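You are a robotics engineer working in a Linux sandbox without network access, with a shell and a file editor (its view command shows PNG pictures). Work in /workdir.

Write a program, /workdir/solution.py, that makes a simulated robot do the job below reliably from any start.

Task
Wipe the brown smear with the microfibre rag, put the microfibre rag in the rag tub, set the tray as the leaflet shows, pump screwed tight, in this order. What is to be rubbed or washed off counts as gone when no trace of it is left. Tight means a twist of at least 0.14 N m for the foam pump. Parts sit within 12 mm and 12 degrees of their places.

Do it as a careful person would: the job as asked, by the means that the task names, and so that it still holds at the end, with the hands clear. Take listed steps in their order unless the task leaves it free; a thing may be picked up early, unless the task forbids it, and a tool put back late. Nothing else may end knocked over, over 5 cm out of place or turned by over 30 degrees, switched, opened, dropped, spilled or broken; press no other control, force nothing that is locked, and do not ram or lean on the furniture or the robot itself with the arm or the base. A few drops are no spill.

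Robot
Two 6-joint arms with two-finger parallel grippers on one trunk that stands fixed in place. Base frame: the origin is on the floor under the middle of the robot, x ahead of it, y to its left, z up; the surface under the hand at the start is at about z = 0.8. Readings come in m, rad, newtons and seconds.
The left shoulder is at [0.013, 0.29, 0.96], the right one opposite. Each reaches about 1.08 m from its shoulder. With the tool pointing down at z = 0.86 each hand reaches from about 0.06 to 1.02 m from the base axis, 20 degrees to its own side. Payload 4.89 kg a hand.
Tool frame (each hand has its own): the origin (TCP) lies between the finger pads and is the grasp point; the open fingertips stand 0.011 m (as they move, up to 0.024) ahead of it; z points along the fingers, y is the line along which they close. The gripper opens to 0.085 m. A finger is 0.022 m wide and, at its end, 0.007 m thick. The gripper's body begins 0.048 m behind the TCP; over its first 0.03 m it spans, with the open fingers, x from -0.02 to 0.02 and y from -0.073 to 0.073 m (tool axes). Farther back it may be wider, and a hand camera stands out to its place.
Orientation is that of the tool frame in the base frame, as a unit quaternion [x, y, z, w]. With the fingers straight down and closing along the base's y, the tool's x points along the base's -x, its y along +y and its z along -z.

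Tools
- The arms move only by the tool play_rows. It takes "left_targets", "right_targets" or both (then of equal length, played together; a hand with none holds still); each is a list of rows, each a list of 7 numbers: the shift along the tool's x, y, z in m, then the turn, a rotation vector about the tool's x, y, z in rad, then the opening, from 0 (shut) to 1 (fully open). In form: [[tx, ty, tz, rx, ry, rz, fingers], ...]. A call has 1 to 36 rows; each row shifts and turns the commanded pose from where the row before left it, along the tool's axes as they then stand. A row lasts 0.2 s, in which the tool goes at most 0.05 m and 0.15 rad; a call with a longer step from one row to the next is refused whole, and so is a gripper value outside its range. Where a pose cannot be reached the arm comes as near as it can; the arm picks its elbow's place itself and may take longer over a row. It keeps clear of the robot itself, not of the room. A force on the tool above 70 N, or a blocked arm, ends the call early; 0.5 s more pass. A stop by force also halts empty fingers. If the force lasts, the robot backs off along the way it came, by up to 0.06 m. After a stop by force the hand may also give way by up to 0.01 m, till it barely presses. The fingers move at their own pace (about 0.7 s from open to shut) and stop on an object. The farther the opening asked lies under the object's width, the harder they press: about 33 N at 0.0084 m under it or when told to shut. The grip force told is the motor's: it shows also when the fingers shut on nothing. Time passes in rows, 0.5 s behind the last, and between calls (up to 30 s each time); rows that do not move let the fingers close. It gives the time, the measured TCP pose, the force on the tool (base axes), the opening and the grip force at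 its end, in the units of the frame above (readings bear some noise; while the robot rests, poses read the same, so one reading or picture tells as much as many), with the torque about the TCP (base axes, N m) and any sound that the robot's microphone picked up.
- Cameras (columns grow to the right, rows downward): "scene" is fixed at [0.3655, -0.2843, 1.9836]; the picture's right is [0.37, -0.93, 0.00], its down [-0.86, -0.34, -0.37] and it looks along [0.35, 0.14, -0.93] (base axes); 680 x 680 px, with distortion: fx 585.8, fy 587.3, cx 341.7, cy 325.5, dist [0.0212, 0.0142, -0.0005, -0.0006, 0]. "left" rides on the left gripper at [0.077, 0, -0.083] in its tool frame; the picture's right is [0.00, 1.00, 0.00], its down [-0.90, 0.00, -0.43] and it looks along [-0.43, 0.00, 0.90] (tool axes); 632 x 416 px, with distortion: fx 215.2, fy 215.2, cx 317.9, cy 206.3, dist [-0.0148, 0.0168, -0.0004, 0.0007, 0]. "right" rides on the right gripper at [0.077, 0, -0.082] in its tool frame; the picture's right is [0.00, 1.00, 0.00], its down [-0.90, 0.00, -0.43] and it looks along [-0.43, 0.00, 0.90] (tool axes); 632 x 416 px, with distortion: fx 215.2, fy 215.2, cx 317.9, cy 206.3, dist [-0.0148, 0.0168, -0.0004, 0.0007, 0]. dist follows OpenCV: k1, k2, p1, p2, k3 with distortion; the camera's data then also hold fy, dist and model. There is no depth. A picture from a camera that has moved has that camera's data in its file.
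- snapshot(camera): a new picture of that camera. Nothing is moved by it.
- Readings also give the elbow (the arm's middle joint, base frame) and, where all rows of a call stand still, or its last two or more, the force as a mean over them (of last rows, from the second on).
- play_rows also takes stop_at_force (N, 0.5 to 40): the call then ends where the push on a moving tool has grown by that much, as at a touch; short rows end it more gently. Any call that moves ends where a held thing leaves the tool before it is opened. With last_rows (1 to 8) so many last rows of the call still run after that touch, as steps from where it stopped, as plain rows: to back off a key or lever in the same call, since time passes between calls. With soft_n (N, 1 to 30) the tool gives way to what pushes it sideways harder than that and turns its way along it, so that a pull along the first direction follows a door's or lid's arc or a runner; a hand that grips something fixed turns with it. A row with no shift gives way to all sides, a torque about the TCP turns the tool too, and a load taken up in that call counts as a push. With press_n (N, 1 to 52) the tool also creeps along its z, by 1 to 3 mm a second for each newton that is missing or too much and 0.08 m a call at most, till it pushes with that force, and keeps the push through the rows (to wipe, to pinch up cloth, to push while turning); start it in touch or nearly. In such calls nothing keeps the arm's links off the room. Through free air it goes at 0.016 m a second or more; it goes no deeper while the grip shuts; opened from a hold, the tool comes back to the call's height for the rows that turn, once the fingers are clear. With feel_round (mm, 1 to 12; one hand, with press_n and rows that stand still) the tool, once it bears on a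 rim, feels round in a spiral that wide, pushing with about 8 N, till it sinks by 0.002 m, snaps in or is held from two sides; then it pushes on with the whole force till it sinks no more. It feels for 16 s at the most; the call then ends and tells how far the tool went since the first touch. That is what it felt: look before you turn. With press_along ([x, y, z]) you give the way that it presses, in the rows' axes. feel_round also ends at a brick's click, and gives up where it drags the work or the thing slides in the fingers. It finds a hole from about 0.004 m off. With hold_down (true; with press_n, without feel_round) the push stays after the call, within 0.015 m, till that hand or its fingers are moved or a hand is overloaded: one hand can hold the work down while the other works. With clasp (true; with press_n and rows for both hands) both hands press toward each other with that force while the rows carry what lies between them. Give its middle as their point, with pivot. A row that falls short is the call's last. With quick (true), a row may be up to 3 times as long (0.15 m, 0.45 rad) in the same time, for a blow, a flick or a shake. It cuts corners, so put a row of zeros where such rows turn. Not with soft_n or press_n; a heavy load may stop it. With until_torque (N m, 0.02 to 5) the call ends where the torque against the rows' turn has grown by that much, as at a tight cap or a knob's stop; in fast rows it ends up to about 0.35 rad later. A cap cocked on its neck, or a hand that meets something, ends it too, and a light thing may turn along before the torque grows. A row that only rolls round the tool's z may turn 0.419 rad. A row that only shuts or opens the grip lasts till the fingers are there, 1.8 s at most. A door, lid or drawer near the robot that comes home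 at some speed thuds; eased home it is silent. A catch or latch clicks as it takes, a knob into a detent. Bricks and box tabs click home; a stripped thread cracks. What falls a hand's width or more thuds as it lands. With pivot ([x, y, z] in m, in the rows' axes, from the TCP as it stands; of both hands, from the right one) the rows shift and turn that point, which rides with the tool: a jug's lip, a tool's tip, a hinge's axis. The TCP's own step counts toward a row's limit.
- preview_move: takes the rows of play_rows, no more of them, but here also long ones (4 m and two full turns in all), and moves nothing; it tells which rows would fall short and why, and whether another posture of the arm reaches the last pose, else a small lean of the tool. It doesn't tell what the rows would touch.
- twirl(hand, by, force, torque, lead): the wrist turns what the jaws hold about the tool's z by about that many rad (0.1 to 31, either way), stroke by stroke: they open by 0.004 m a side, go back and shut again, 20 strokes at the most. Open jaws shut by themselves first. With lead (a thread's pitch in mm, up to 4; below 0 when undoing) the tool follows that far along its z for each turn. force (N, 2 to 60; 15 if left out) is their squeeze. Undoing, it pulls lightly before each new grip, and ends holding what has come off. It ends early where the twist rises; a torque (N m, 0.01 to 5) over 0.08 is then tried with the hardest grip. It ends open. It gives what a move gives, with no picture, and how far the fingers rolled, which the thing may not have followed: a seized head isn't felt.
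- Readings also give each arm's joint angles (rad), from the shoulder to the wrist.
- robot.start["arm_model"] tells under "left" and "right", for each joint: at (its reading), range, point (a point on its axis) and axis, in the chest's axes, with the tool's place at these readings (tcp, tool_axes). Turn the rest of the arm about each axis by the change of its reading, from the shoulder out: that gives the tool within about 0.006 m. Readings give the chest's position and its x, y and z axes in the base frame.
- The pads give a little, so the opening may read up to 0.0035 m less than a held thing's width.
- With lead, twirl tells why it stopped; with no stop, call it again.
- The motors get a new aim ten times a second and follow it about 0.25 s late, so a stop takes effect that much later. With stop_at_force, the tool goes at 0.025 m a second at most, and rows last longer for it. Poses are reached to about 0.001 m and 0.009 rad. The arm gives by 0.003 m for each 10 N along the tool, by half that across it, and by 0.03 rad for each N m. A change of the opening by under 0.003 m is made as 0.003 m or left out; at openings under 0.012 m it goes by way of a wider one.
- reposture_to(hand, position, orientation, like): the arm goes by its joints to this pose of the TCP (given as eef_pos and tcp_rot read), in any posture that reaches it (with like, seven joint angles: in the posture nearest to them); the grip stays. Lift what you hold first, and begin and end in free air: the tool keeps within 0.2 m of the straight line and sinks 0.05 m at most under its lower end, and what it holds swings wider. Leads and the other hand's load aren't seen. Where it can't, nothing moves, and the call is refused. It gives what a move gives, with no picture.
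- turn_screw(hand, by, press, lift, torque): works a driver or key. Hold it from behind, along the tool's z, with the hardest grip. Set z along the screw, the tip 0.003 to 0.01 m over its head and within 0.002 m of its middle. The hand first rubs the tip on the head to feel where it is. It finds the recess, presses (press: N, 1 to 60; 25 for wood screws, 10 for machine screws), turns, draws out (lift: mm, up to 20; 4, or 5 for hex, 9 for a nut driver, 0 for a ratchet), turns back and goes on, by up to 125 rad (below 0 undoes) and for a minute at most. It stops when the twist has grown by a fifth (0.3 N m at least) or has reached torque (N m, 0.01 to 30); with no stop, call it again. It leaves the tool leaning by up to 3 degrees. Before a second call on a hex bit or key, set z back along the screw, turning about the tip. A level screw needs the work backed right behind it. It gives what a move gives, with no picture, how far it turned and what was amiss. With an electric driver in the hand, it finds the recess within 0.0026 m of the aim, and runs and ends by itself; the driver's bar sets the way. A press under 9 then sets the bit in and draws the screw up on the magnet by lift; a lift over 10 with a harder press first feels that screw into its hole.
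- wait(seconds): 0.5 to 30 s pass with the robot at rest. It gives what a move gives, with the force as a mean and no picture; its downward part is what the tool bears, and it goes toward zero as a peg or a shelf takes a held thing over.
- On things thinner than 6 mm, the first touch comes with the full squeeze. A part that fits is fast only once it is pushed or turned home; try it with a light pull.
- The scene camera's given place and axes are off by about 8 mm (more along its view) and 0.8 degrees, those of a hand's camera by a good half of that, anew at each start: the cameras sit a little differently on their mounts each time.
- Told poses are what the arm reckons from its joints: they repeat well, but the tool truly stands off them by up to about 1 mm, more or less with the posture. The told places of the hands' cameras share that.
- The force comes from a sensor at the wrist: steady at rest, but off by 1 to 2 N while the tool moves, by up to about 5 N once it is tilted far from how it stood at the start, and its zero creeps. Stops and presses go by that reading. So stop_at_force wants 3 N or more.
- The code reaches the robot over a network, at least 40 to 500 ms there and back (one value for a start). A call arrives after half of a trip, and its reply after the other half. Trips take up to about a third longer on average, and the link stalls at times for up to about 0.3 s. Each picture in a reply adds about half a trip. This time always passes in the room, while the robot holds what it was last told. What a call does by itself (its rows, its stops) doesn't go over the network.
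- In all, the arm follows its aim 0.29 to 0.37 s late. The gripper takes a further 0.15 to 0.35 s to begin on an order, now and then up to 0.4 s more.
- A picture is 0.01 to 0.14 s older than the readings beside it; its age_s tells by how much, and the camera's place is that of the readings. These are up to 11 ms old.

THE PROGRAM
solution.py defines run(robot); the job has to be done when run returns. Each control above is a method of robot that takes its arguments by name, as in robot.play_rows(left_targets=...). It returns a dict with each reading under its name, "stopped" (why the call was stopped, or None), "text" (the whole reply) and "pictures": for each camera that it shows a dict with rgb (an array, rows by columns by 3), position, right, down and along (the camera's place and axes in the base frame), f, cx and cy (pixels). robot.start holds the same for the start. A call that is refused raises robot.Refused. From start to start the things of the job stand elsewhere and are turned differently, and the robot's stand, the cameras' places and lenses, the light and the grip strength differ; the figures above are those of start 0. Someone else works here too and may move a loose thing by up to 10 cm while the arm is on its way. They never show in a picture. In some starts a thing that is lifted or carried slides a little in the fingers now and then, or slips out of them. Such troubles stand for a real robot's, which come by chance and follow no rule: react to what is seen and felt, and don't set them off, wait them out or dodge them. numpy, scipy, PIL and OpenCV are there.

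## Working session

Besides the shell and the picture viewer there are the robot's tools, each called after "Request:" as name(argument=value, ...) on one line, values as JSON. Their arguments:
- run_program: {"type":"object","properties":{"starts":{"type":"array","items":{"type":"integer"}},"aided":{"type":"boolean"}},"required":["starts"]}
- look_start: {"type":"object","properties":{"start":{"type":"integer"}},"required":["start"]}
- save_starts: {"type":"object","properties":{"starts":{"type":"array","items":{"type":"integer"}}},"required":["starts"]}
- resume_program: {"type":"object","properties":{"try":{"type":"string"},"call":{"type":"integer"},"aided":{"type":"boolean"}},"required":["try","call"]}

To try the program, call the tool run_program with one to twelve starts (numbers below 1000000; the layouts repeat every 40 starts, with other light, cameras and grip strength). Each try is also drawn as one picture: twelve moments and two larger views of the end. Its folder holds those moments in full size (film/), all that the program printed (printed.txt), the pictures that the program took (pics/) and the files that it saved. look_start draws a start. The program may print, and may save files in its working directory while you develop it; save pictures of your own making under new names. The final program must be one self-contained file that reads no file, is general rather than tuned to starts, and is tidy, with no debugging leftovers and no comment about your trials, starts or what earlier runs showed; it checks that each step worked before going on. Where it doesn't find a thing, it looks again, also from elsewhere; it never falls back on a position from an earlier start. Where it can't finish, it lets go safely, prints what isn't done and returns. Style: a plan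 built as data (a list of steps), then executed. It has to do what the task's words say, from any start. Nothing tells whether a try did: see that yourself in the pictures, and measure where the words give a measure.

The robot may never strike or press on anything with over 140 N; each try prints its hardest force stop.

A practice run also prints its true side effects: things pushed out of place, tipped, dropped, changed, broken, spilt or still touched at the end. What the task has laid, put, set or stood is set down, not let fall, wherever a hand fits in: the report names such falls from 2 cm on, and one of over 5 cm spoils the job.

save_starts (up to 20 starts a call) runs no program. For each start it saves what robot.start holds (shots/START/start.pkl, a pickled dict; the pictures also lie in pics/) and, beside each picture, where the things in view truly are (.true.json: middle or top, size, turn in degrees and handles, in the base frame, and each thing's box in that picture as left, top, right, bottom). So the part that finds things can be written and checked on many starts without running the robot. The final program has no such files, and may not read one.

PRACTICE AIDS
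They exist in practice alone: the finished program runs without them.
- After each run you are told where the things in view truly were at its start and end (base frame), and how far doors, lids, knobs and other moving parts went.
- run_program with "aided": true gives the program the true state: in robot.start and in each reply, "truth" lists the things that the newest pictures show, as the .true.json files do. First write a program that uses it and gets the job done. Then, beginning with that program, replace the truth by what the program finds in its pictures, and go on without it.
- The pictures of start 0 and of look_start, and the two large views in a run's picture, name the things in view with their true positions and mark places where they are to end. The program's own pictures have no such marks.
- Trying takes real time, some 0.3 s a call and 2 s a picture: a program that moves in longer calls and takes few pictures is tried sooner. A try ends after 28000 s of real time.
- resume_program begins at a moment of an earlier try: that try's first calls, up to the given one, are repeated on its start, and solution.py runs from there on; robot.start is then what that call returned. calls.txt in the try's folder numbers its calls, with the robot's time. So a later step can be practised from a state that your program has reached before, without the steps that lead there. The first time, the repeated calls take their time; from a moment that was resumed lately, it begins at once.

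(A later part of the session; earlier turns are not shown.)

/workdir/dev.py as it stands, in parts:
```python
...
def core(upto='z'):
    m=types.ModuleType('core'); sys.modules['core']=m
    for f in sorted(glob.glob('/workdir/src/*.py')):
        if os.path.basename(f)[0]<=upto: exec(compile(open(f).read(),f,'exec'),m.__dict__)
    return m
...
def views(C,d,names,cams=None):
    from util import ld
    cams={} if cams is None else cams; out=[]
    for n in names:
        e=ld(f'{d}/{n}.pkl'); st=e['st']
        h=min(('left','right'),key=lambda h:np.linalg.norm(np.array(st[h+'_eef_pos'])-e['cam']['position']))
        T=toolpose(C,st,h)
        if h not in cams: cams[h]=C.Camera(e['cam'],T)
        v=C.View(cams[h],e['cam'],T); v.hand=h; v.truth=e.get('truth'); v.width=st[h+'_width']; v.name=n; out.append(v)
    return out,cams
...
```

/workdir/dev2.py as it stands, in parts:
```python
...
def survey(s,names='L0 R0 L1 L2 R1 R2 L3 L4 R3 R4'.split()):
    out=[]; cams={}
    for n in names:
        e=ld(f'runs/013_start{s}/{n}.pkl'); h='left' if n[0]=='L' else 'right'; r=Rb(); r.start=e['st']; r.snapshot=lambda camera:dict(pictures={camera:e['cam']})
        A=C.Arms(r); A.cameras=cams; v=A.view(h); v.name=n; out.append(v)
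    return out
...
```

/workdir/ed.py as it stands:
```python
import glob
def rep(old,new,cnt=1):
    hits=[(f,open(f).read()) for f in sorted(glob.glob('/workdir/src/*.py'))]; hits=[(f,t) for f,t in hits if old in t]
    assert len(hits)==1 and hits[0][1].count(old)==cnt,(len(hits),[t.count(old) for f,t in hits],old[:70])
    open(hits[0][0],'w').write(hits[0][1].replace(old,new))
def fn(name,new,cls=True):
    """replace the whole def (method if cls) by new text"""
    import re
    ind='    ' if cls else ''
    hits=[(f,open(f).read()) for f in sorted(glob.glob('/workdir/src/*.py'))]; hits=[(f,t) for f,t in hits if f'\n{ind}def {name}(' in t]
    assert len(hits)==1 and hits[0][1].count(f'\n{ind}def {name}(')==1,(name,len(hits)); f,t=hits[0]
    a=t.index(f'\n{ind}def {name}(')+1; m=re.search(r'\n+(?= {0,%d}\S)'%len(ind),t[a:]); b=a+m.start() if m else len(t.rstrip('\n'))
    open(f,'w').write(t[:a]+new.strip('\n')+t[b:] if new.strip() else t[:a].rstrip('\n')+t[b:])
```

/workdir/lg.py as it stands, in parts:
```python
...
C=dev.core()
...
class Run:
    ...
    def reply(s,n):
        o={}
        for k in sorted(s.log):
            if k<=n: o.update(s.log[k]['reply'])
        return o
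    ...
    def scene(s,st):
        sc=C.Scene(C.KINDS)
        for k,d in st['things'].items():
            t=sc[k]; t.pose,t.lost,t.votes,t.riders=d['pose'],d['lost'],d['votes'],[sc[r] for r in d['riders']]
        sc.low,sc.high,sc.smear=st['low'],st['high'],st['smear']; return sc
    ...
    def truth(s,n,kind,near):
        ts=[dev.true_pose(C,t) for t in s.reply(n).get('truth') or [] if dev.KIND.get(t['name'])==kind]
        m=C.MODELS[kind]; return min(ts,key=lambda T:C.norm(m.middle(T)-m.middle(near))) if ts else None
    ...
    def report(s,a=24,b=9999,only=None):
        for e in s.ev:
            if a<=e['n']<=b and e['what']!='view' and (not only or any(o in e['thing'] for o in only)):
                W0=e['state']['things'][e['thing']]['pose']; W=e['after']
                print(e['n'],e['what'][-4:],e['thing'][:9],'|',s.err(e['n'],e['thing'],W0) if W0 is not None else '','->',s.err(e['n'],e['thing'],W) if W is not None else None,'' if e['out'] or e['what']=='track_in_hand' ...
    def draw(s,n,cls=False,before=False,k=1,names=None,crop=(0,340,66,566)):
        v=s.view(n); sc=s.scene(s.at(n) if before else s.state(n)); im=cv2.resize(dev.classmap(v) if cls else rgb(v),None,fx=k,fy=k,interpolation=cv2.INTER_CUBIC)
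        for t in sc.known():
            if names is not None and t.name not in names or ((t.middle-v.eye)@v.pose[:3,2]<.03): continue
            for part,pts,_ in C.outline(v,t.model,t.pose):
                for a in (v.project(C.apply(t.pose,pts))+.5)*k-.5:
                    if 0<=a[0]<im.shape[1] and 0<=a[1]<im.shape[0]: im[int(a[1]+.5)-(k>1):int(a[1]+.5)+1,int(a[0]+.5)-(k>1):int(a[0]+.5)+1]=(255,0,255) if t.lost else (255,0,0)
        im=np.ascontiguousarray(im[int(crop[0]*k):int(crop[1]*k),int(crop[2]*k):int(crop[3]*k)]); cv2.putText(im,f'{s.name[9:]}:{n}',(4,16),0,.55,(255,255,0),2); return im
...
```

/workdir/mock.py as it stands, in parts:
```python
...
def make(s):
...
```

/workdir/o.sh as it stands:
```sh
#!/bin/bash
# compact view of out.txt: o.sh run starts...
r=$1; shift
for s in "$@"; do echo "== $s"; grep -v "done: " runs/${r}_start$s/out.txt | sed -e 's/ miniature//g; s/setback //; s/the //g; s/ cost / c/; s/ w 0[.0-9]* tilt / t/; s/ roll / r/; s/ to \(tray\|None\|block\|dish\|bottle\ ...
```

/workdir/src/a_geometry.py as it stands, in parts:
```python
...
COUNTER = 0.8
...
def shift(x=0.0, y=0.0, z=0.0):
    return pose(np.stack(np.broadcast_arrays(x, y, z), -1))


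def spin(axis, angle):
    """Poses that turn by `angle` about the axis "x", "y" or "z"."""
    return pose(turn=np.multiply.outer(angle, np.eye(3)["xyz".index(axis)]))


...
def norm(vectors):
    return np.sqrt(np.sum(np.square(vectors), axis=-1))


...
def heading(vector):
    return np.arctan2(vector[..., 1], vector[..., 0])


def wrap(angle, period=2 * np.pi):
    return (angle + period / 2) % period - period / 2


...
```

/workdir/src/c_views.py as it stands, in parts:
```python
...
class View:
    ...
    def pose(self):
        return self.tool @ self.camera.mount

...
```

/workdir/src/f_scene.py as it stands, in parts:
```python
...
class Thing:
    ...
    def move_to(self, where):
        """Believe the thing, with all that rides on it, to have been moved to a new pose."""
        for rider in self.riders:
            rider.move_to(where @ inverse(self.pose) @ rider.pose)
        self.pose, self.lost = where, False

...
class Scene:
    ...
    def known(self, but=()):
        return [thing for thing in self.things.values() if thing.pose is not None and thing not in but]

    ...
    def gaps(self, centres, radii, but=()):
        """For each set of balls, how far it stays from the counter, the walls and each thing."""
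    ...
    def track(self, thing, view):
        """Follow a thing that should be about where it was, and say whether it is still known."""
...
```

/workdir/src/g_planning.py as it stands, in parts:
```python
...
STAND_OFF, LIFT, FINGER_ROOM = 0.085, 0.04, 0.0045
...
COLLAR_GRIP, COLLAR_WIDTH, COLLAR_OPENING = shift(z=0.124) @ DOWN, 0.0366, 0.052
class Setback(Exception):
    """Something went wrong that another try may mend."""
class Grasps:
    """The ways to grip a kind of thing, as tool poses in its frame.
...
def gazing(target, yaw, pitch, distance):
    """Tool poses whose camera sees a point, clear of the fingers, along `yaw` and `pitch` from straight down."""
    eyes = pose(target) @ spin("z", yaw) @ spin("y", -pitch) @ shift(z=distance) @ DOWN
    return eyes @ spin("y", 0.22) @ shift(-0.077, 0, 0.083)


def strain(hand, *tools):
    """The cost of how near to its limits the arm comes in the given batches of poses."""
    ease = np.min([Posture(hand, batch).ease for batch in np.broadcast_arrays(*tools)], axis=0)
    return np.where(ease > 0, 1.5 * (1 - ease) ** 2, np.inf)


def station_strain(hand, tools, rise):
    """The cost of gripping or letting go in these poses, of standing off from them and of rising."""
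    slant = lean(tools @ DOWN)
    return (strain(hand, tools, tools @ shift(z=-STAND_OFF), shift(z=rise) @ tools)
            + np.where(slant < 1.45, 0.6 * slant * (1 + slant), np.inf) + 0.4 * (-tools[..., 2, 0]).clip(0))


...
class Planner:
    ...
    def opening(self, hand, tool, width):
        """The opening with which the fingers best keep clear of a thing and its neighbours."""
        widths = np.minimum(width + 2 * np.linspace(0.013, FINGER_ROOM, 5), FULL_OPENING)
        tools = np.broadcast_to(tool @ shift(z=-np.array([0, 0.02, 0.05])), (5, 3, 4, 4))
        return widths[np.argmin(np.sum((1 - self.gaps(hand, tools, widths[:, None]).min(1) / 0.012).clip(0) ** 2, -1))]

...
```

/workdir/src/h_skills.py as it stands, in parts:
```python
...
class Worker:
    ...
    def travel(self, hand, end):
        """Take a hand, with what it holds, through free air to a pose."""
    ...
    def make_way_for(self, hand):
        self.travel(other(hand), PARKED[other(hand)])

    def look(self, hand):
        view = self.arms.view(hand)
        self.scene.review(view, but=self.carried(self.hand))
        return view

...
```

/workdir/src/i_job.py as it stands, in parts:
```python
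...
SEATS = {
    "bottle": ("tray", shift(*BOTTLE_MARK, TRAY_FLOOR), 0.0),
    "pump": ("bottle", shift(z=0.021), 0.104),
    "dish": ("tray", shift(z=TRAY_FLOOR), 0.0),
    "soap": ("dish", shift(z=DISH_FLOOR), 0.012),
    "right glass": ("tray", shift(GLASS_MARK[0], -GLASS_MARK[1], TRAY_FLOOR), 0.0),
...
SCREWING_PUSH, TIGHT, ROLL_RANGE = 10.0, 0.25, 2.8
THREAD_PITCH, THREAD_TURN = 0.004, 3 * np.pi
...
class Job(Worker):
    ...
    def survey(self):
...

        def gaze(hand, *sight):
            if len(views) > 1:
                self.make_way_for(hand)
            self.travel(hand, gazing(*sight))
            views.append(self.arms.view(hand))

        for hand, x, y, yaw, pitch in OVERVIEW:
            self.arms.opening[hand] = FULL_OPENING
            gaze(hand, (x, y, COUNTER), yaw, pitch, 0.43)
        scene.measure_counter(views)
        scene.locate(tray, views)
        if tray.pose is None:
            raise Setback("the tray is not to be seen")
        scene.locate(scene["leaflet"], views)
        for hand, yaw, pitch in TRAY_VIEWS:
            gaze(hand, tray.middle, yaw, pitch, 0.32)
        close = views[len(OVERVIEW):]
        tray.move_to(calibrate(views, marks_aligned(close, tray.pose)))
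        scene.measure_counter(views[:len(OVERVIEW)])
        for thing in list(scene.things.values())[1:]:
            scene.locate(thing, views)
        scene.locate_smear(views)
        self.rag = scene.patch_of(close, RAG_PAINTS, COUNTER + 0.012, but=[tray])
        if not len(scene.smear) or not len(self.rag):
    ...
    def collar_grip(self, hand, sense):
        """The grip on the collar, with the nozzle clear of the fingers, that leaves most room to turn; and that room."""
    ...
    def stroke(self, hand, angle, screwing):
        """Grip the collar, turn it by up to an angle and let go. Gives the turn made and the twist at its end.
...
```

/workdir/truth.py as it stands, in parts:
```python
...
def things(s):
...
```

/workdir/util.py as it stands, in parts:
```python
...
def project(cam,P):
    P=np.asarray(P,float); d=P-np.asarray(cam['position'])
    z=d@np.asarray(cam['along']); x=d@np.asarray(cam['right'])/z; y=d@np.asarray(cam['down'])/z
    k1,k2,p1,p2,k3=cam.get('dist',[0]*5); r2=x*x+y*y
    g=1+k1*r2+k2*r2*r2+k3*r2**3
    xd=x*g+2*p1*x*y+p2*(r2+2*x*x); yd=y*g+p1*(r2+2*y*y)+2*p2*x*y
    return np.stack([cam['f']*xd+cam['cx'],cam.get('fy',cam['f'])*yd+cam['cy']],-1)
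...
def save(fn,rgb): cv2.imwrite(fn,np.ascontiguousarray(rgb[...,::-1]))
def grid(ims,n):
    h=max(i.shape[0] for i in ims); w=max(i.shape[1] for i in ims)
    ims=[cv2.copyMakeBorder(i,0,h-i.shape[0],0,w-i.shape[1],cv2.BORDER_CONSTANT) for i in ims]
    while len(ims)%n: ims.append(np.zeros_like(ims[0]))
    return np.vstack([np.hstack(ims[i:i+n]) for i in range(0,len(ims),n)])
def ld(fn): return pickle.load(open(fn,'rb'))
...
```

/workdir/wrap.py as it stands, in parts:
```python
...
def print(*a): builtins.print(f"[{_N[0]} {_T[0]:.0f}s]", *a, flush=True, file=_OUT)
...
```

Request:
run_program(starts=[0,5,6,10], aided=true)

```text
start 0: the program ran to its end; ended at 725 s after 356 calls; force stops 0; side effects: none; picture: runs/019_start0/film.png
truly, at the start (base frame, m): microfibre rag middle [0.696, -0.151, 0.807], its own corners [[0.589, -0.116, 0.805], [0.586, -0.128, 0.808], [0.782, -0.091, 0.807], [0.786, -0.089, 0.805]], 53% lying open; brown smear middle [0.678, 0.135, 0.8], turned -90.0 degrees; tub top [0.733, 0.368, 0.804], turned -75.0 degrees; guest tray middle [0.7, -0.151, 0.812], turned -89.0 degrees; foam wash bottle middle [0.959, -0.454, 0.862], turned -127.0 degrees; miniature block middle [0.699, -0.393, 0.812], turned -114.0 degrees; body lotion miniature middle [1.042, -0.546, 0.841], turned -170.0 degrees; mouth rinse miniature middle [0.891, -0.455, 0.841], turned 96.0 degrees; face gel miniature middle [0.521, -0.405, 0.841], turned 45.0 degrees; tooth glass middle [0.884, 0.131, 0.843], turned -58.0 degrees; glass cover middle [0.793, 0.135, 0.808], turned -66.0 degrees; tooth glass middle [0.99, 0.126, 0.843], turned 9.0 degrees; glass cover middle [0.687, 0.145, 0.808], turned -147.0 degrees; china dish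 middle [0.696, -0.541, 0.808], turned 92.0 degrees; guest soap middle [0.724, -0.677, 0.811], turned 68.0 degrees; foam pump middle [0.802, -0.525, 0.811], turned -30.0 degrees
truly, at the end (base frame, m): microfibre rag middle [0.733, 0.372, 0.817], its own corners [[0.677, 0.387, 0.805], [0.671, 0.356, 0.805], [0.757, 0.443, 0.805], [0.759, 0.432, 0.806]], 33% lying open; tub top [0.733, 0.368, 0.804], turned -75.0 degrees; guest tray middle [0.7, -0.151, 0.812], turned -89.0 degrees; foam wash bottle middle [0.786, -0.15, 0.866], turned -89.0 degrees; miniature block middle [0.621, -0.153, 0.816], turned -88.0 degrees; body lotion miniature middle [0.62, -0.113, 0.85], turned -93.0 degrees; mouth rinse miniature middle [0.62, -0.153, 0.85], turned -91.0 degrees; face gel miniature middle [0.622, -0.192, 0.85], turned -87.0 degrees; tooth glass middle [0.72, -0.238, 0.847], turned -95.0 degrees; glass cover middle [0.719, -0.238, 0.884], turned -111.0 degrees; tooth glass middle [0.716, -0.061, 0.847], turned -3.0 degrees; glass cover middle [0.717, -0.062, 0.884], turned -164.0 degrees; china dish middle [0.699, -0.15, 0.812], turned 91.0 degrees; guest soap middle [0.698, -0.15, 0.819], turned 90.0 degrees; foam pump middle [0.779, -0.151, 0.904], turned -79.0 degrees

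start 5: the program ran to its end; ended at 760 s after 325 calls; force stops 0; side effects: none; picture: runs/019_start5/film.png
truly, at the start (base frame, m): microfibre rag middle [0.552, -0.109, 0.807], its own corners [[0.445, -0.075, 0.805], [0.442, -0.088, 0.808], [0.637, -0.047, 0.807], [0.641, -0.045, 0.805]], 53% lying open; brown smear middle [0.578, 0.185, 0.8], turned -90.0 degrees; tub top [0.742, 0.39, 0.804], turned -98.0 degrees; guest tray middle [0.556, -0.109, 0.812], turned -88.0 degrees; foam wash bottle middle [0.926, -0.409, 0.862], turned 95.0 degrees; miniature block middle [0.479, -0.411, 0.812], turned -97.0 degrees; body lotion miniature middle [0.645, -0.505, 0.841], turned -68.0 degrees; mouth rinse miniature middle [0.756, -0.447, 0.841], turned -99.0 degrees; face gel miniature middle [0.759, -0.544, 0.841], turned 140.0 degrees; tooth glass middle [0.794, 0.123, 0.843], turned -15.0 degrees; glass cover middle [0.559, 0.149, 0.808], turned -16.0 degrees; tooth glass middle [0.858, 0.229, 0.843], turned -53.0 degrees; glass cover middle [0.677, 0.138, 0.808], turned 136.0 degrees; china dish middle [0.608, -0.335, 0.808], turned 137.0 degrees; guest soap middle [0.912, -0.54, 0.811], turned -58.0 degrees; foam pump middle [0.631, -0.564, 0.811], turned -91.0 degrees
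truly, at the end (base frame, m): microfibre rag middle [0.739, 0.401, 0.816], its own corners [[0.711, 0.434, 0.805], [0.693, 0.429, 0.805], [0.77, 0.452, 0.805], [0.765, 0.443, 0.805]], 35% lying open; tub top [0.742, 0.39, 0.804], turned -98.0 degrees; guest tray middle [0.556, -0.108, 0.812], turned -88.0 degrees; foam wash bottle middle [0.641, -0.106, 0.866], turned -91.0 degrees; miniature block middle [0.477, -0.111, 0.816], turned -87.0 degrees; body lotion miniature middle [0.474, -0.071, 0.85], turned -81.0 degrees; mouth rinse miniature middle [0.476, -0.11, 0.85], turned -91.0 degrees; face gel miniature middle [0.479, -0.151, 0.85], turned -88.0 degrees; tooth glass middle [0.578, -0.197, 0.847], turned -41.0 degrees; glass cover middle [0.57, -0.019, 0.884], turned -15.0 degrees; tooth glass middle [0.57, -0.019, 0.847], turned -79.0 degrees; glass cover middle [0.577, -0.196, 0.884], turned 106.0 degrees; china dish middle [0.556, -0.108, 0.812], turned 92.0 degrees; guest soap middle [0.556, -0.108, 0.819], turned -86.0 degrees; foam pump middle [0.633, -0.107, 0.904], turned -85.0 degrees

start 6: the program ran to its end; ended at 108 s after 57 calls; force stops 0; side effects: none; picture: runs/019_start6/film.png
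truly, at the start (base frame, m): microfibre rag middle [0.806, -0.016, 0.807], its own corners [[0.696, 0.009, 0.805], [0.695, -0.003, 0.808], [0.886, 0.052, 0.807], [0.89, 0.055, 0.805]], 54% lying open; brown smear middle [0.728, 0.285, 0.8], turned -90.0 degrees; tub top [0.826, 0.439, 0.804], turned -95.0 degrees; guest tray middle [0.81, -0.016, 0.812], turned -83.0 degrees; foam wash bottle middle [0.556, -0.281, 0.862], turned -28.0 degrees; miniature block middle [0.712, -0.501, 0.812], turned -170.0 degrees; body lotion miniature middle [1.084, -0.3, 0.841], turned -23.0 degrees; mouth rinse miniature middle [0.69, -0.236, 0.841], turned -77.0 degrees; face gel miniature middle [0.825, -0.239, 0.841], turned -70.0 degrees; tooth glass middle [0.934, 0.262, 0.843], turned -96.0 degrees; glass cover middle [0.856, 0.214, 0.808], turned -97.0 degrees; tooth glass middle [1.016, 0.389, 0.843], turned 23.0 degrees; glass cover middle [0.754, 0.25, 0.808], turned 56.0 degrees; china dish middle [0.834, -0.524, 0.808], turned 100.0 degrees; guest soap middle [0.972, -0.396, 0.811], turned -163.0 degrees; foam pump middle [0.748, -0.34, 0.811], turned -43.0 degrees
truly, at the end (base frame, m): microfibre rag middle [0.806, -0.016, 0.807], its own corners [[0.696, 0.009, 0.805], [0.695, -0.003, 0.808], [0.886, 0.052, 0.807], [0.89, 0.055, 0.805]], 54% lying open; brown smear middle [0.728, 0.285, 0.8], turned -90.0 degrees; tub top [0.826, 0.439, 0.804], turned -95.0 degrees; guest tray middle [0.81, -0.016, 0.812], turned -83.0 degrees; foam wash bottle middle [0.556, -0.281, 0.862], turned -28.0 degrees; miniature block middle [0.712, -0.501, 0.812], turned -170.0 degrees; body lotion miniature middle [1.084, -0.3, 0.841], turned -23.0 degrees; mouth rinse miniature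 middle [0.69, -0.236, 0.841], turned -77.0 degrees; face gel miniature middle [0.825, -0.239, 0.841], turned -70.0 degrees; tooth glass middle [0.934, 0.262, 0.843], turned -96.0 degrees; glass cover middle [0.856, 0.214, 0.808], turned -97.0 degrees; tooth glass middle [1.016, 0.389, 0.843], turned 23.0 degrees; glass cover middle [0.754, 0.25, 0.808], turned 56.0 degrees; china dish middle [0.834, -0.524, 0.808], turned 100.0 degrees; guest soap middle [0.972, -0.396, 0.811], turned -163.0 degrees; foam pump middle [0.748, -0.34, 0.811], turned -43.0 degrees

start 10: the program ran to its end; ended at 688 s after 342 calls; force stops 0; side effects: none; picture: runs/019_start10/film.png
truly, at the start (base frame, m): microfibre rag middle [0.72, -0.014, 0.807], its own corners [[0.616, 0.028, 0.805], [0.613, 0.016, 0.808], [0.81, 0.041, 0.807], [0.814, 0.042, 0.805]], 53% lying open; brown smear middle [0.628, 0.285, 0.8], turned -90.0 degrees; tub top [0.687, 0.418, 0.804], turned -86.0 degrees; guest tray middle [0.724, -0.014, 0.812], turned -92.0 degrees; foam wash bottle middle [0.683, -0.445, 0.862], turned 36.0 degrees; miniature block middle [0.545, -0.532, 0.812], turned 116.0 degrees; body lotion miniature middle [0.879, -0.381, 0.841], turned 121.0 degrees; mouth rinse miniature middle [0.38, -0.252, 0.841], turned -110.0 degrees; face gel miniature middle [0.677, -0.263, 0.841], turned 90.0 degrees; tooth glass middle [0.592, 0.215, 0.843], turned 64.0 degrees; glass cover middle [0.713, 0.242, 0.808], turned 78.0 degrees; tooth glass middle [0.93, 0.292, 0.843], turned -33.0 degrees; glass cover middle [0.8, 0.249, 0.808], turned 4.0 degrees; china dish middle [0.828, -0.486, 0.808], turned -101.0 degrees; guest soap middle [0.971, -0.352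, 0.811], turned 162.0 degrees; foam pump middle [0.514, -0.278, 0.811], turned -32.0 degrees
truly, at the end (base frame, m): microfibre rag middle [0.683, 0.401, 0.815], its own corners [[0.723, 0.36, 0.813], [0.726, 0.362, 0.812], [0.679, 0.356, 0.809], [0.68, 0.359, 0.81]], 31% lying open; tub top [0.684, 0.424, 0.804], turned -84.0 degrees; guest tray middle [0.724, -0.014, 0.812], turned -92.0 degrees; foam wash bottle middle [0.81, -0.018, 0.866], turned -96.0 degrees; miniature block middle [0.645, -0.011, 0.816], turned 88.0 degrees; body lotion miniature middle [0.647, 0.029, 0.85], turned -93.0 degrees; mouth rinse miniature middle [0.646, -0.012, 0.85], turned -93.0 degrees; face gel miniature middle [0.643, -0.051, 0.85], turned -95.0 degrees; tooth glass middle [0.746, 0.076, 0.847], turned 64.0 degrees; glass cover middle [0.738, -0.104, 0.884], turned 36.0 degrees; tooth glass middle [0.739, -0.103, 0.847], turned -69.0 degrees; glass cover middle [0.746, 0.076, 0.884], turned -8.0 degrees; china dish middle [0.724, -0.015, 0.812], turned -92.0 degrees; guest soap middle [0.725, -0.015, 0.819], turned 88.0 degrees; foam pump middle [0.802, -0.019, 0.904], turned -88.0 degrees
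```

```bash
cd /workdir; W=3000 ./o.sh 019 0 5 6 10; export OMP_NUM_THREADS=1; python -c "
from lg import *
R=Run('019_start6')
ns=[e['n'] for e in R.ev if e['what']=='view']; print(ns)
st=R.d['end']; print(st['low'],st['high'],len(st['smear']),None if st['job']['rag'] is None else len(st['job']['rag']))
save('v/a.png',grid([R.draw(n,c,crop=(0,416,0,632),k=.7) for c in (0,1) for n in (ns[0],ns[4],ns[5])],3))
"
```

```text
== 0
[27] take right cover left c0.25 t0 r-0.1>None; [41] take left cover left c0.16 t0 r-0.2>None; [88] take bottle right c0.46 t10 r-0.8>tray; [106] take pump right c1.70 t28 r-1.6>bottle; [166] pump is tight after 9.5 rad, under a twist of 0.45 N m; [171] take dish right c0.78 t10 r-0.5>tray; [185] take soap right c1.08 t10 r-0.2>dish; [200] take right glass left c0.87 t20 r2.3>tray; [204] STOPPED stopped in row 3 (left hand): held thing left tool; commanded pose is now measured one; [204] (put right glass in its place): right glass has slipped out of fingers; [208] take right glass left c0.61 t20 r2.6>tray; [222] take left glass left c1.13 t30 r2.7>tray; [236] take right cover left c0.84 t20 r2.5>right glass; [252] take left cover left c0.32 t0 r2.7>left glass; [256] (put left cover in its place): left cover was not gripped: stopped in row 13 (left hand): force on tool changed by as much as was asked; commanded pose now lies on row's line, as far along as tool got; [258] left cover is 0.059 m from where it was; [260] take left cover left c0.22 t0 r2.6>left glass; [277] take block right c0.18 t0 r-1.3>tray; [293] take orange right c1.19 t30 r2.6>block; [309] take blue right c0.17 t0 r1.0>block; [318] blue has caught 0.018 m above its place x3; [339] take pink right c0.17 t0 r-1.0>block; [356] NOT DONE [] real 1447 cpu 62
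== 5
[26] take right cover right c0.20 t0 r-1.0>None; [41] take left cover left c0.21 t0 r-0.0>None; [89] take bottle right c0.49 t10 r-2.1>tray; [107] take pump right c1.66 t26 r-0.5>bottle; [163] pump is tight after 9.4 rad, under a twist of 0.26 N m; [168] take dish right c0.79 t10 r-1.0>tray; [182] take soap right c1.15 t10 r-0.8>dish; [197] take right glass left c0.17 t0 r0.1>tray; [211] take left glass left c0.16 t0 r-0.0>tray; [225] take right cover left c0.26 t0 r-0.1>right glass; [241] take left cover left c0.33 t0 r0.1>left glass; [258] take block right c0.18 t0 r-1.7>tray; [275] take orange right c0.09 t0 r-1.4>block; [291] take blue right c0.06 t0 r-2.0>block; [307] take pink right c0.22 t0 r0.0>block; [325] NOT DONE [] real 1356 cpu 61
== 6
[14] (find things): no free way for left hand x4; [57] NOT DONE ['find things'] real 132 cpu 13
== 10
[27] take left glass left c0.12 t0 r-0.1>None; [32] (clear smear): left glass was not gripped: fingers stand 0.0452 m apart; [33] left glass is 0.089 m from where it was; [37] take left glass left c0.03 t0 r-0.2>None; [51] take right cover left c0.17 t0 r-0.5>None; [110] take bottle right c0.18 t0 r-0.7>tray; [128] take pump right c1.71 t48 r1.6>bottle; [179] pump is tight after 9.4 rad, under a twist of 0.27 N m; [184] take dish right c0.78 t10 r-0.1>tray; [198] take soap right c1.78 t20 r-1.4>dish; [213] take right glass left c0.53 t10 r-2.0>tray; [227] take left glass left c0.16 t0 r-1.6>tray; [242] take right cover right c0.37 t0 r-0.4>right glass; [259] take left cover left c0.35 t0 r-0.2>left glass; [276] take block right c0.23 t0 r0.6>tray; [293] take orange right c0.13 t0 r0.6>block; [309] take blue right c0.06 t0 r-0.8>block; [325] take pink right c0.20 t0 r-1.3>block; [342] NOT DONE [] real 1337 cpu 66
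[2, 4, 7, 9, 12, 14, 16, 18, 21, 23, 26, 29, 31, 33, 36, 38, 41, 43, 45, 47, 50, 52, 55, 57]
[ 0.369 -0.705] [1.227 0.693] 0 None
```

View /workdir/v/a.png

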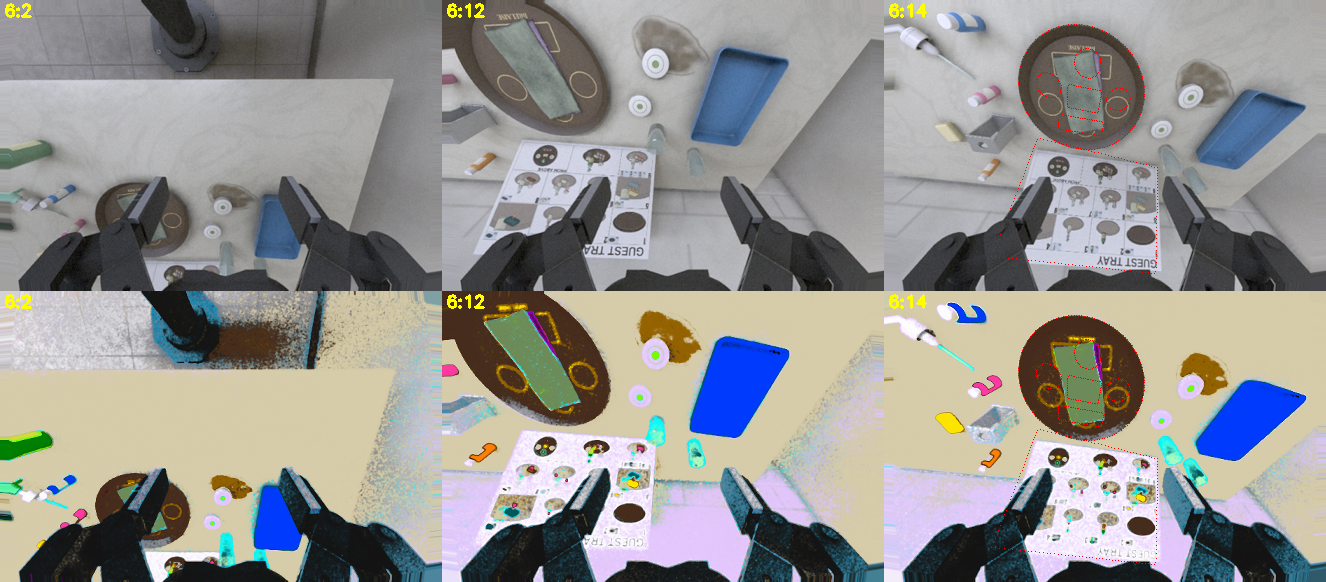

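```bash
cd /workdir && export OMP_NUM_THREADS=1; cat > t6.py <<'E'
from lg import *
import sys
for name in sys.argv[1:]:
    R=Run(name); steps=dict(R.d['steps']); a,b=steps[8]['n'],steps[9]['n']; last=None
    for n in range(a,b+1):
        l=R.log[n]; r=R.reply(n); t=[t for t in r['truth'] if 'pump' in t['name']]; bt=[t for t in r['truth'] if 'bottle' in t['name']]
        if not t or 'right_targets' not in l['kw']: continue
        rows=np.array(l['kw']['right_targets'])
        if abs(rows[:,5].sum())>.01 and r['right_width']<.04 or last!=t[0]['yaw']: print(n,'turn %.2f'%rows[:,5].sum(),t[0]['yaw'],bt and bt[0]['yaw'],r['right_ft_torque'][2],end=' | ')
        last=t[0]['yaw']
    print(); R.report(a,b,['pump','bottle'])
    print('beliefs', [np.degrees(C.heading(steps[9]['things'][k]['pose'][:3,0])).round()-90 for k in ('pump','bottle','tray')])
E
python t6.py 019_start0 019_start10; python -c "
from lg import *
R=Run('019_start0'); R.report(285,335,['block','blue'])
"
```

```text
119 turn 1.86 32.0 -87.0 0.0 | 131 turn -1.05 102.0 -88.0 -0.01 | 137 turn 2.64 -49.0 -88.0 0.04 | 144 turn 3.15 131.0 -88.0 0.04 | 145 turn 0.00 130.0 -88.0 0.01 | 150 turn 0.00 131.0 -88.0 0.01 | 151 turn 3.14 -50.0 -88.0 0.02 | 157 turn 0.00 -49.0 -88.0 0.0 | 158 turn 3.14 -75.0 -88.0 -0.24 | 159 turn 0.02 -75.0 -89.0 0.01 | 160 turn 0.02 -76.0 -89.0 0.24 | 161 turn 0.02 -77.0 -89.0 0.25 | 162 turn 0.02 -78.0 -89.0 0.24 | 163 turn 0.02 -79.0 -89.0 0.24 | 164 turn 0.02 -80.0 -89.0 0.45 | 165 turn 0.00 -79.0 -89.0 0.02 | 
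118 rack pump | -1.3,0.8,-2.5 1d -> 0.0,-0.3,-2.5 1d 
121 rack bottle | -1.4,0.6,0.5 2d -> -0.8,-0.1,0.5 2d 
126 rack pump | 0.0,0.7,-2.5 1d -> 0.0,0.7,-2.5 1d 
beliefs [np.float64(-91.0), np.float64(-89.0), np.float64(-89.0)]
141 turn -0.78 42.0 -98.0 0.02 | 147 turn -2.32 43.0 -97.0 0.02 | 153 turn -0.82 90.0 -97.0 0.03 | 160 turn 4.59 -173.0 -96.0 0.04 | 161 turn 0.97 131.0 -96.0 0.04 | 168 turn 3.15 -48.0 -96.0 0.03 | 175 turn 3.15 -87.0 -96.0 -0.25 | 176 turn 0.02 -88.0 -96.0 0.02 | 177 turn 0.02 -88.0 -96.0 0.26 | 
140 rack pump | -0.1,0.2,-2.5 1d -> 0.6,-0.4,-2.5 1d 
143 rack bottle | -0.5,0.0,0.5 6d -> 0.5,-0.9,0.5 6d 
148 rack pump | 0.6,-1.4,-2.5 0d -> 0.2,0.1,-2.5 2d 
beliefs [np.float64(-91.0), np.float64(-92.0), np.float64(-92.0)]
289 rack block | -0.9,0.1,0.0 1d -> -0.9,-0.8,0.0 1d 
300 rack block | -0.9,-0.8,0.0 1d -> -0.8,-0.9,0.0 1d 
307 rack blue mini | -1.0,-0.4,0.0 7d -> -0.8,0.4,0.0 3d 
309 rack blue mini | -0.8,0.4,0.0 3d -> -1.1,0.2,0.0 3d 
314 hand blue mini | -0.7,-0.2,-1.1 3d -> -0.2,-0.1,-1.1 3d 
316 hand blue mini | -0.5,-0.1,-0.3 3d -> -0.3,-0.2,-0.3 3d 
316 rack block | -0.8,-0.9,0.0 1d -> -0.4,-1.7,0.0 0d 
320 hand blue mini | -0.5,-0.0,-1.0 3d -> -0.3,-0.1,-1.0 3d 
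320 rack block | -0.4,-1.7,0.0 0d -> -0.3,-1.6,0.0 0d 
325 hand blue mini | -0.2,0.1,-0.4 3d -> -0.2,0.1,-0.4 3d 
325 rack block | -0.3,-1.6,0.0 0d -> -0.5,-1.7,0.0 0d 
330 hand blue mini | -0.2,-0.2,-0.5 3d -> -0.1,-0.1,-0.5 3d 
330 rack block | -0.5,-1.7,0.0 0d -> -0.5,-1.9,0.0 0d 
335 rack blue mini | 0.5,-1.9,0.0 3d -> -0.4,-0.3,0.0 3d 
```

```bash
cd /workdir && export OMP_NUM_THREADS=1; cat > t4.py <<'E'
from ed import *
rep('''        def gaze(hand, *sight):
            if len(views) > 1:
                self.make_way_for(hand)
            self.travel(hand, gazing(*sight))
''','''        def gaze(hand, tool):
            if len(views) > 1:
                self.make_way_for(hand)
            self.travel(hand, tool)
''')
rep('''            gaze(hand, (x, y, COUNTER), yaw, pitch, 0.43)''','''            gaze(hand, gazing((x, y, COUNTER), yaw, pitch, 0.43))''')
rep('''            gaze(hand, tray.middle, yaw, pitch, 0.32)''','''            leans = np.linspace(0, 0.6, 7)
            tools = pose(tray.middle) @ spin("y", -leans) @ gazing((0, 0, 0), yaw, pitch, 0.32)
            gaze(hand, tools[np.argmin(2 * leans + strain(hand, tools))])''')
fn('tighten','''    def aim_nozzle(self, hand):
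        """Turn the loose pump so that the thread will leave its nozzle at the front."""
        bottle, pump = self.scene["bottle"], self.scene["pump"]
        for _ in range(4):
            self.travel(hand, self.collar_grip(hand, 1)[0] @ shift(z=-STAND_OFF))
            pump.votes = 0.1 * pump.votes
            if not self.scene.track(pump, self.look(hand)):
                raise Setback("the pump is not in the bottle")
            amiss = wrap(heading(pump.pose[:3, 0]) - heading(bottle.pose[:3, 0]) - THREAD_TURN)
            if self.screwed or abs(amiss) < 0.06:
                return
            self.stroke(hand, amiss, screwing=False)

    def tighten(self, hand):
        """Screw the pump home. If it binds early, undo it and begin again."""
        self.arms.opening[hand] = COLLAR_OPENING
        self.aim_nozzle(hand)
        for _ in range(10):
            turned, twist = self.stroke(hand, THREAD_TURN, screwing=True)
            self.screwed += turned
            if twist > TIGHT and self.screwed > THREAD_TURN - 1.0:
                print(f"the pump is tight after {self.screwed:.1f} rad, under a twist of {twist:.2f} N m")
                return
            if twist > TIGHT:
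                while self.screwed > 0.1:
                    self.screwed += min(self.stroke(hand, -self.screwed, screwing=True)[0], -0.1)
                self.screwed = 0.0
                raise Setback("the pump has bound before it was home")
        raise Setback("the pump does not get tight")
''')
E
python t4.py; ls runs/013_start21/pics | grep png | tr '\n' ' '; python - <<'E'
import dev,numpy as np,cv2,truth
from util import *
C=dev.core()
ims=[]
for s in (2,12,17,21,22,27,32,39):
    p=np.array(truth.things(s)['foam pump'][0]['centre']); c=[]
    for n in ['R0','R1','R2','R3','R4']:
        e=ld(f'runs/013_start{s}/{n}.pkl'); cam=e['cam']; d=np.linalg.norm(p-cam['position']); uv=project(cam,p[None])[0]
        if 80<uv[0]<550 and 40<uv[1]<300: c.append((d,n,uv,cam))
    for d,n,uv,cam in sorted(c,key=lambda a:a[0])[:2]:
        r=int(.12*215/d); im=np.pad(cam['rgb'],((200,200),(200,200),(0,0)))[int(uv[1])+200-r:int(uv[1])+200+r,int(uv[0])+200-r:int(uv[0])+200+r]
        im=cv2.resize(im,(330,330),interpolation=cv2.INTER_CUBIC); cv2.putText(im,f'{s} {n}',(4,16),0,.55,(255,0,0),2); ims.append(im)
save('v/a.png',grid(ims,4))
E
```

```text
000_left.png 000_right.png 000_scene.png 002_left.png 005_right.png 007_right.png 010_right.png 012_right.png 015_right.png 019_left.png 021_left.png 024_left.png 027_left.png 
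```

View /workdir/v/a.png

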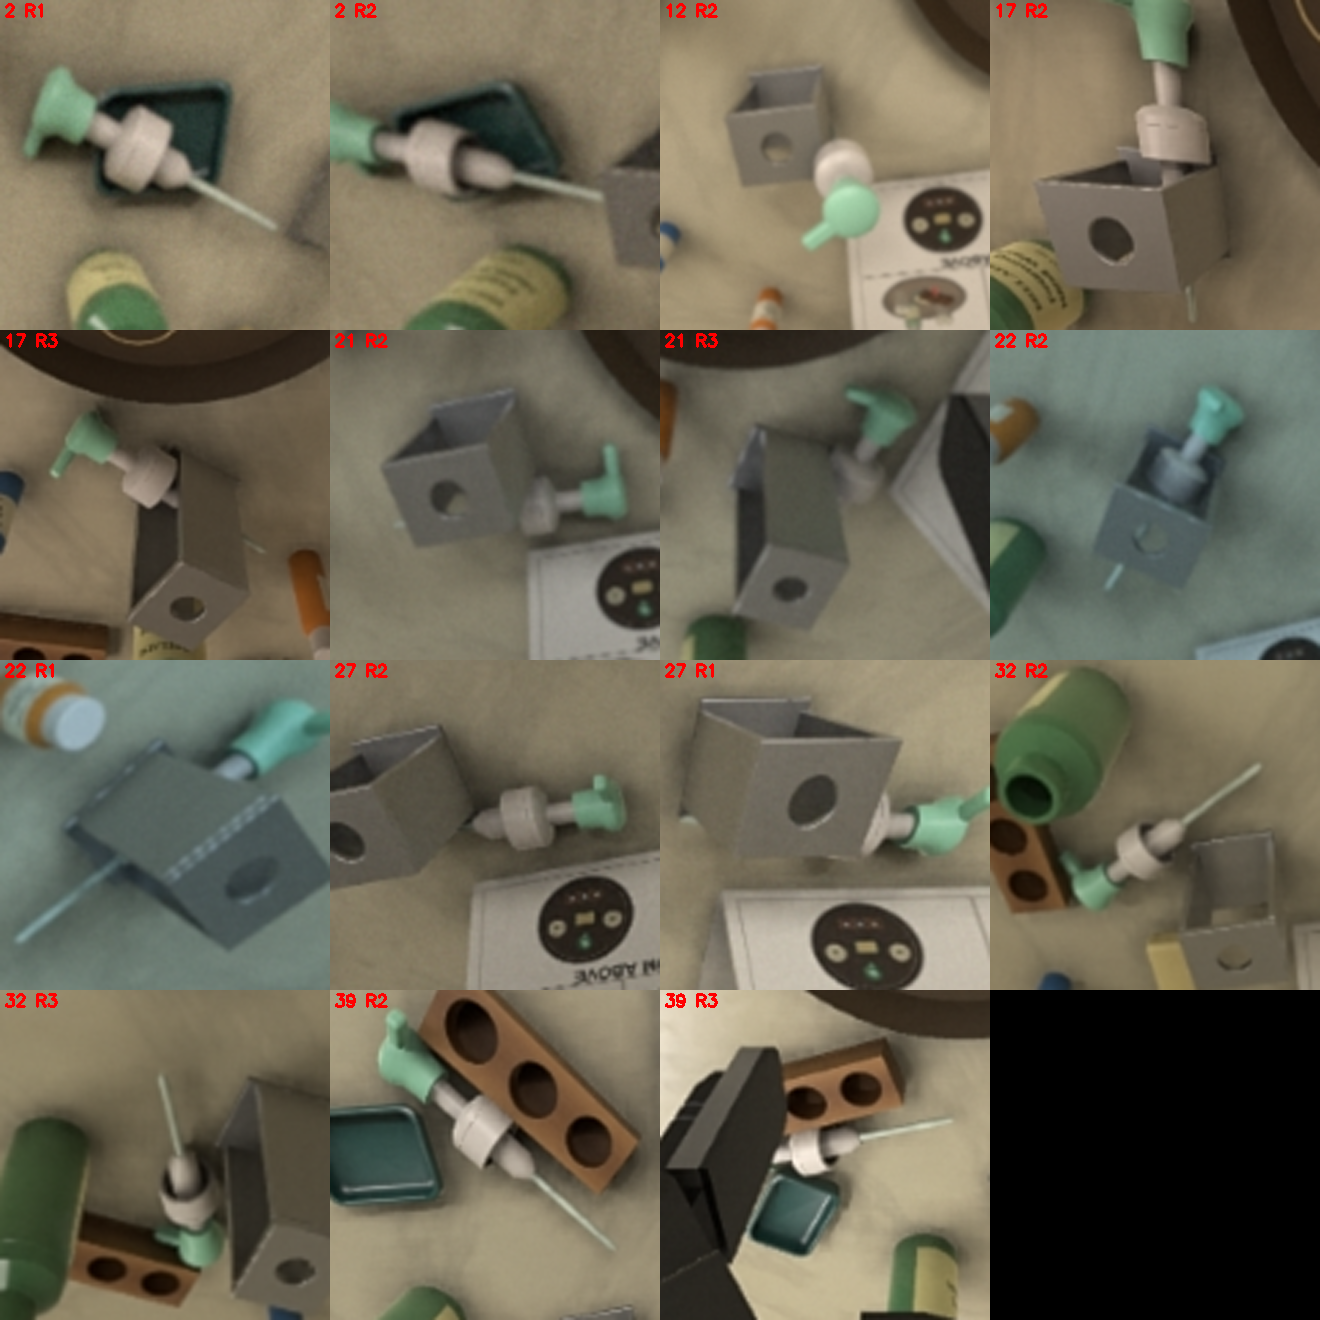

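```bash
cd /workdir && export OMP_NUM_THREADS=1; cat > t7.py <<'E'
import sys; a=sys.argv[1:]; sys.argv=sys.argv[:1]
from mock import *
np.set_printoptions(precision=3)
W=C.COLLAR_WIDTH
variants={'collar9':(W,C.ANY_SIDE,.09,.009,0),'collar4':(W,C.ANY_SIDE,.093,.004,0),'head6':(.0314,C.ANY_SIDE,.143,.006,3),'head3':(.0314,C.ANY_SIDE,.146,.003,3),'neck':(.023,C.ANY_SIDE,.127,.004,3),'body':(.018,C.ANY_SIDE,.068,.004,3)}
for s in eval(a[0]):
    j=make(s); sc=j.scene; p=sc['pump']; print('==',s,p.middle,'axis',p.pose[:3,2],'nozzle',-p.pose[:3,0],'stand',sc['stand'].middle,'leaflet',sc['leaflet'].pose[:3,3],s in FIX)
    sc['bottle'].move_to(sc['tray'].pose@C.SEATS['bottle'][1])
    names=['counter','back','left']+[t.name[:6] for t in sc.known([p])]+['arm']
    for k,v in variants.items():
        try: G=C.Grasps('pump',.012,v)
        except Exception as e: print(k,'none'); continue
        if not len(G.poses): print(k,'none'); continue
        tools=p.pose@G.poses; st=C.station_strain('right',tools,C.LIFT); ok=np.isfinite(st); tools=tools[ok]
        opened = tools[:, None] @ C.shift(z=-np.array([0, 0.02, 0.05, C.STAND_OFF])); shut = C.shift(z=[0,.02,.04]) @ tools[:, None]
        widths = G.widths[ok][:, None] + np.repeat([2 * C.FINGER_ROOM, 0], [4, 3])
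        g=j.planner.gaps('right',np.concatenate([opened,shut],1),widths,[p]).min(1); i=np.argmax(g.min(1)-1e-4*st[ok])
        print(f'{k:8s} n{ok.sum()} best {g[i].min()*1000:.1f} strain {st[ok][i]:.1f} z',tools[i][:3,2],'x',tools[i][:3,0],{n:round(float(x)*1000,1) for n,x in zip(names,g[i]) if x<.012})
E
python t7.py '[2,12,17,21,22,26,27,32,39]'
```

```text
== 2 [ 0.758 -0.493  0.819] axis [-0.423 -0.906  0.   ] nozzle [ 0.906 -0.423 -0.   ] stand [ 0.776 -0.36   0.851] leaflet [ 0.881 -0.116  0.801] True
collar9  n136 best -4.1 strain 0.2 z [ 0.235 -0.109 -0.966] x [ 0.423  0.906 -0.   ] {'counter': 4.3, 'dish': -4.1}
collar4  n138 best -1.1 strain 0.0 z [-0.  0. -1.] x [ 0.423  0.906 -0.   ] {'dish': -1.1}
head6    n62 best 1.9 strain 0.5 z [ 0.453 -0.211 -0.866] x [ 0.423  0.906 -0.   ] {'counter': 1.9, 'dish': 9.4}
head3    n68 best 4.5 strain 0.5 z [ 0.453 -0.211 -0.866] x [ 0.423  0.906 -0.   ] {'counter': 4.5}
neck     n60 best 3.5 strain 0.6 z [-0.52   0.051 -0.853] x [-0.338 -0.929  0.15 ] {'counter': 4.4, 'dish': 3.5}
body     n46 best 2.6 strain 0.5 z [ 0.453 -0.211 -0.866] x [-0.423 -0.906 -0.   ] {'counter': 6.6, 'dish': 2.6}
== 12 [ 0.792 -0.252  0.893] axis [0. 0. 1.] nozzle [ 0.454 -0.891 -0.   ] stand [ 0.77  -0.288  0.851] leaflet [ 0.854 -0.043  0.801] True
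collar9  n122 best 14.0 strain 1.2 z [-0.04  -0.765 -0.643] x [-0.034 -0.642  0.766] {}
collar4  n126 best 18.8 strain 1.3 z [-0.04  -0.765 -0.643] x [-0.034 -0.642  0.766] {}
head6    n143 best 40.0 strain 0.0 z [ 0. -0. -1.] x [-0.839  0.545 -0.   ] {}
head3    n142 best 40.0 strain 0.0 z [ 0. -0. -1.] x [-0.839  0.545 -0.   ] {}
neck     n8 best 36.0 strain 2.1 z [-0.205  0.963 -0.174] x [-0.036  0.17   0.985] {}Traceback (most recent call last):
  File "/workdir/t7.py", line 17, in <module>
    g=j.planner.gaps('right',np.concatenate([opened,shut],1),widths,[p]).min(1); i=np.argmax(g.min(1)-1e-4*st[ok])
      ~~~~~~~~~~~~~~^^^^^^^^^^^^^^^^^^^^^^^^^^^^^^^^^^^^^^^^^^^^^^^^^^^^
  File "/workdir/src/g_planning.py", line 114, in gaps
    (apart(balls, PARKED_BALLS[other(hand)])[..., None] / 3 - 0.008).clip(max=FAR)], -1)
     ~~~~~^^^^^^^^^^^^^^^^^^^^^^^^^^^^^^^^^^
  File "/workdir/src/g_planning.py", line 100, in apart
    gaps = (gaps.reshape(len(gaps), -1, big.sum()) - BALL_RADII[big]).min((1, 2))
            ~~~~~~~~~~~~^^^^^^^^^^^^^^^^^^^^^^^^^^
ValueError: cannot reshape array of size 0 into shape (0,newaxis,25)
```

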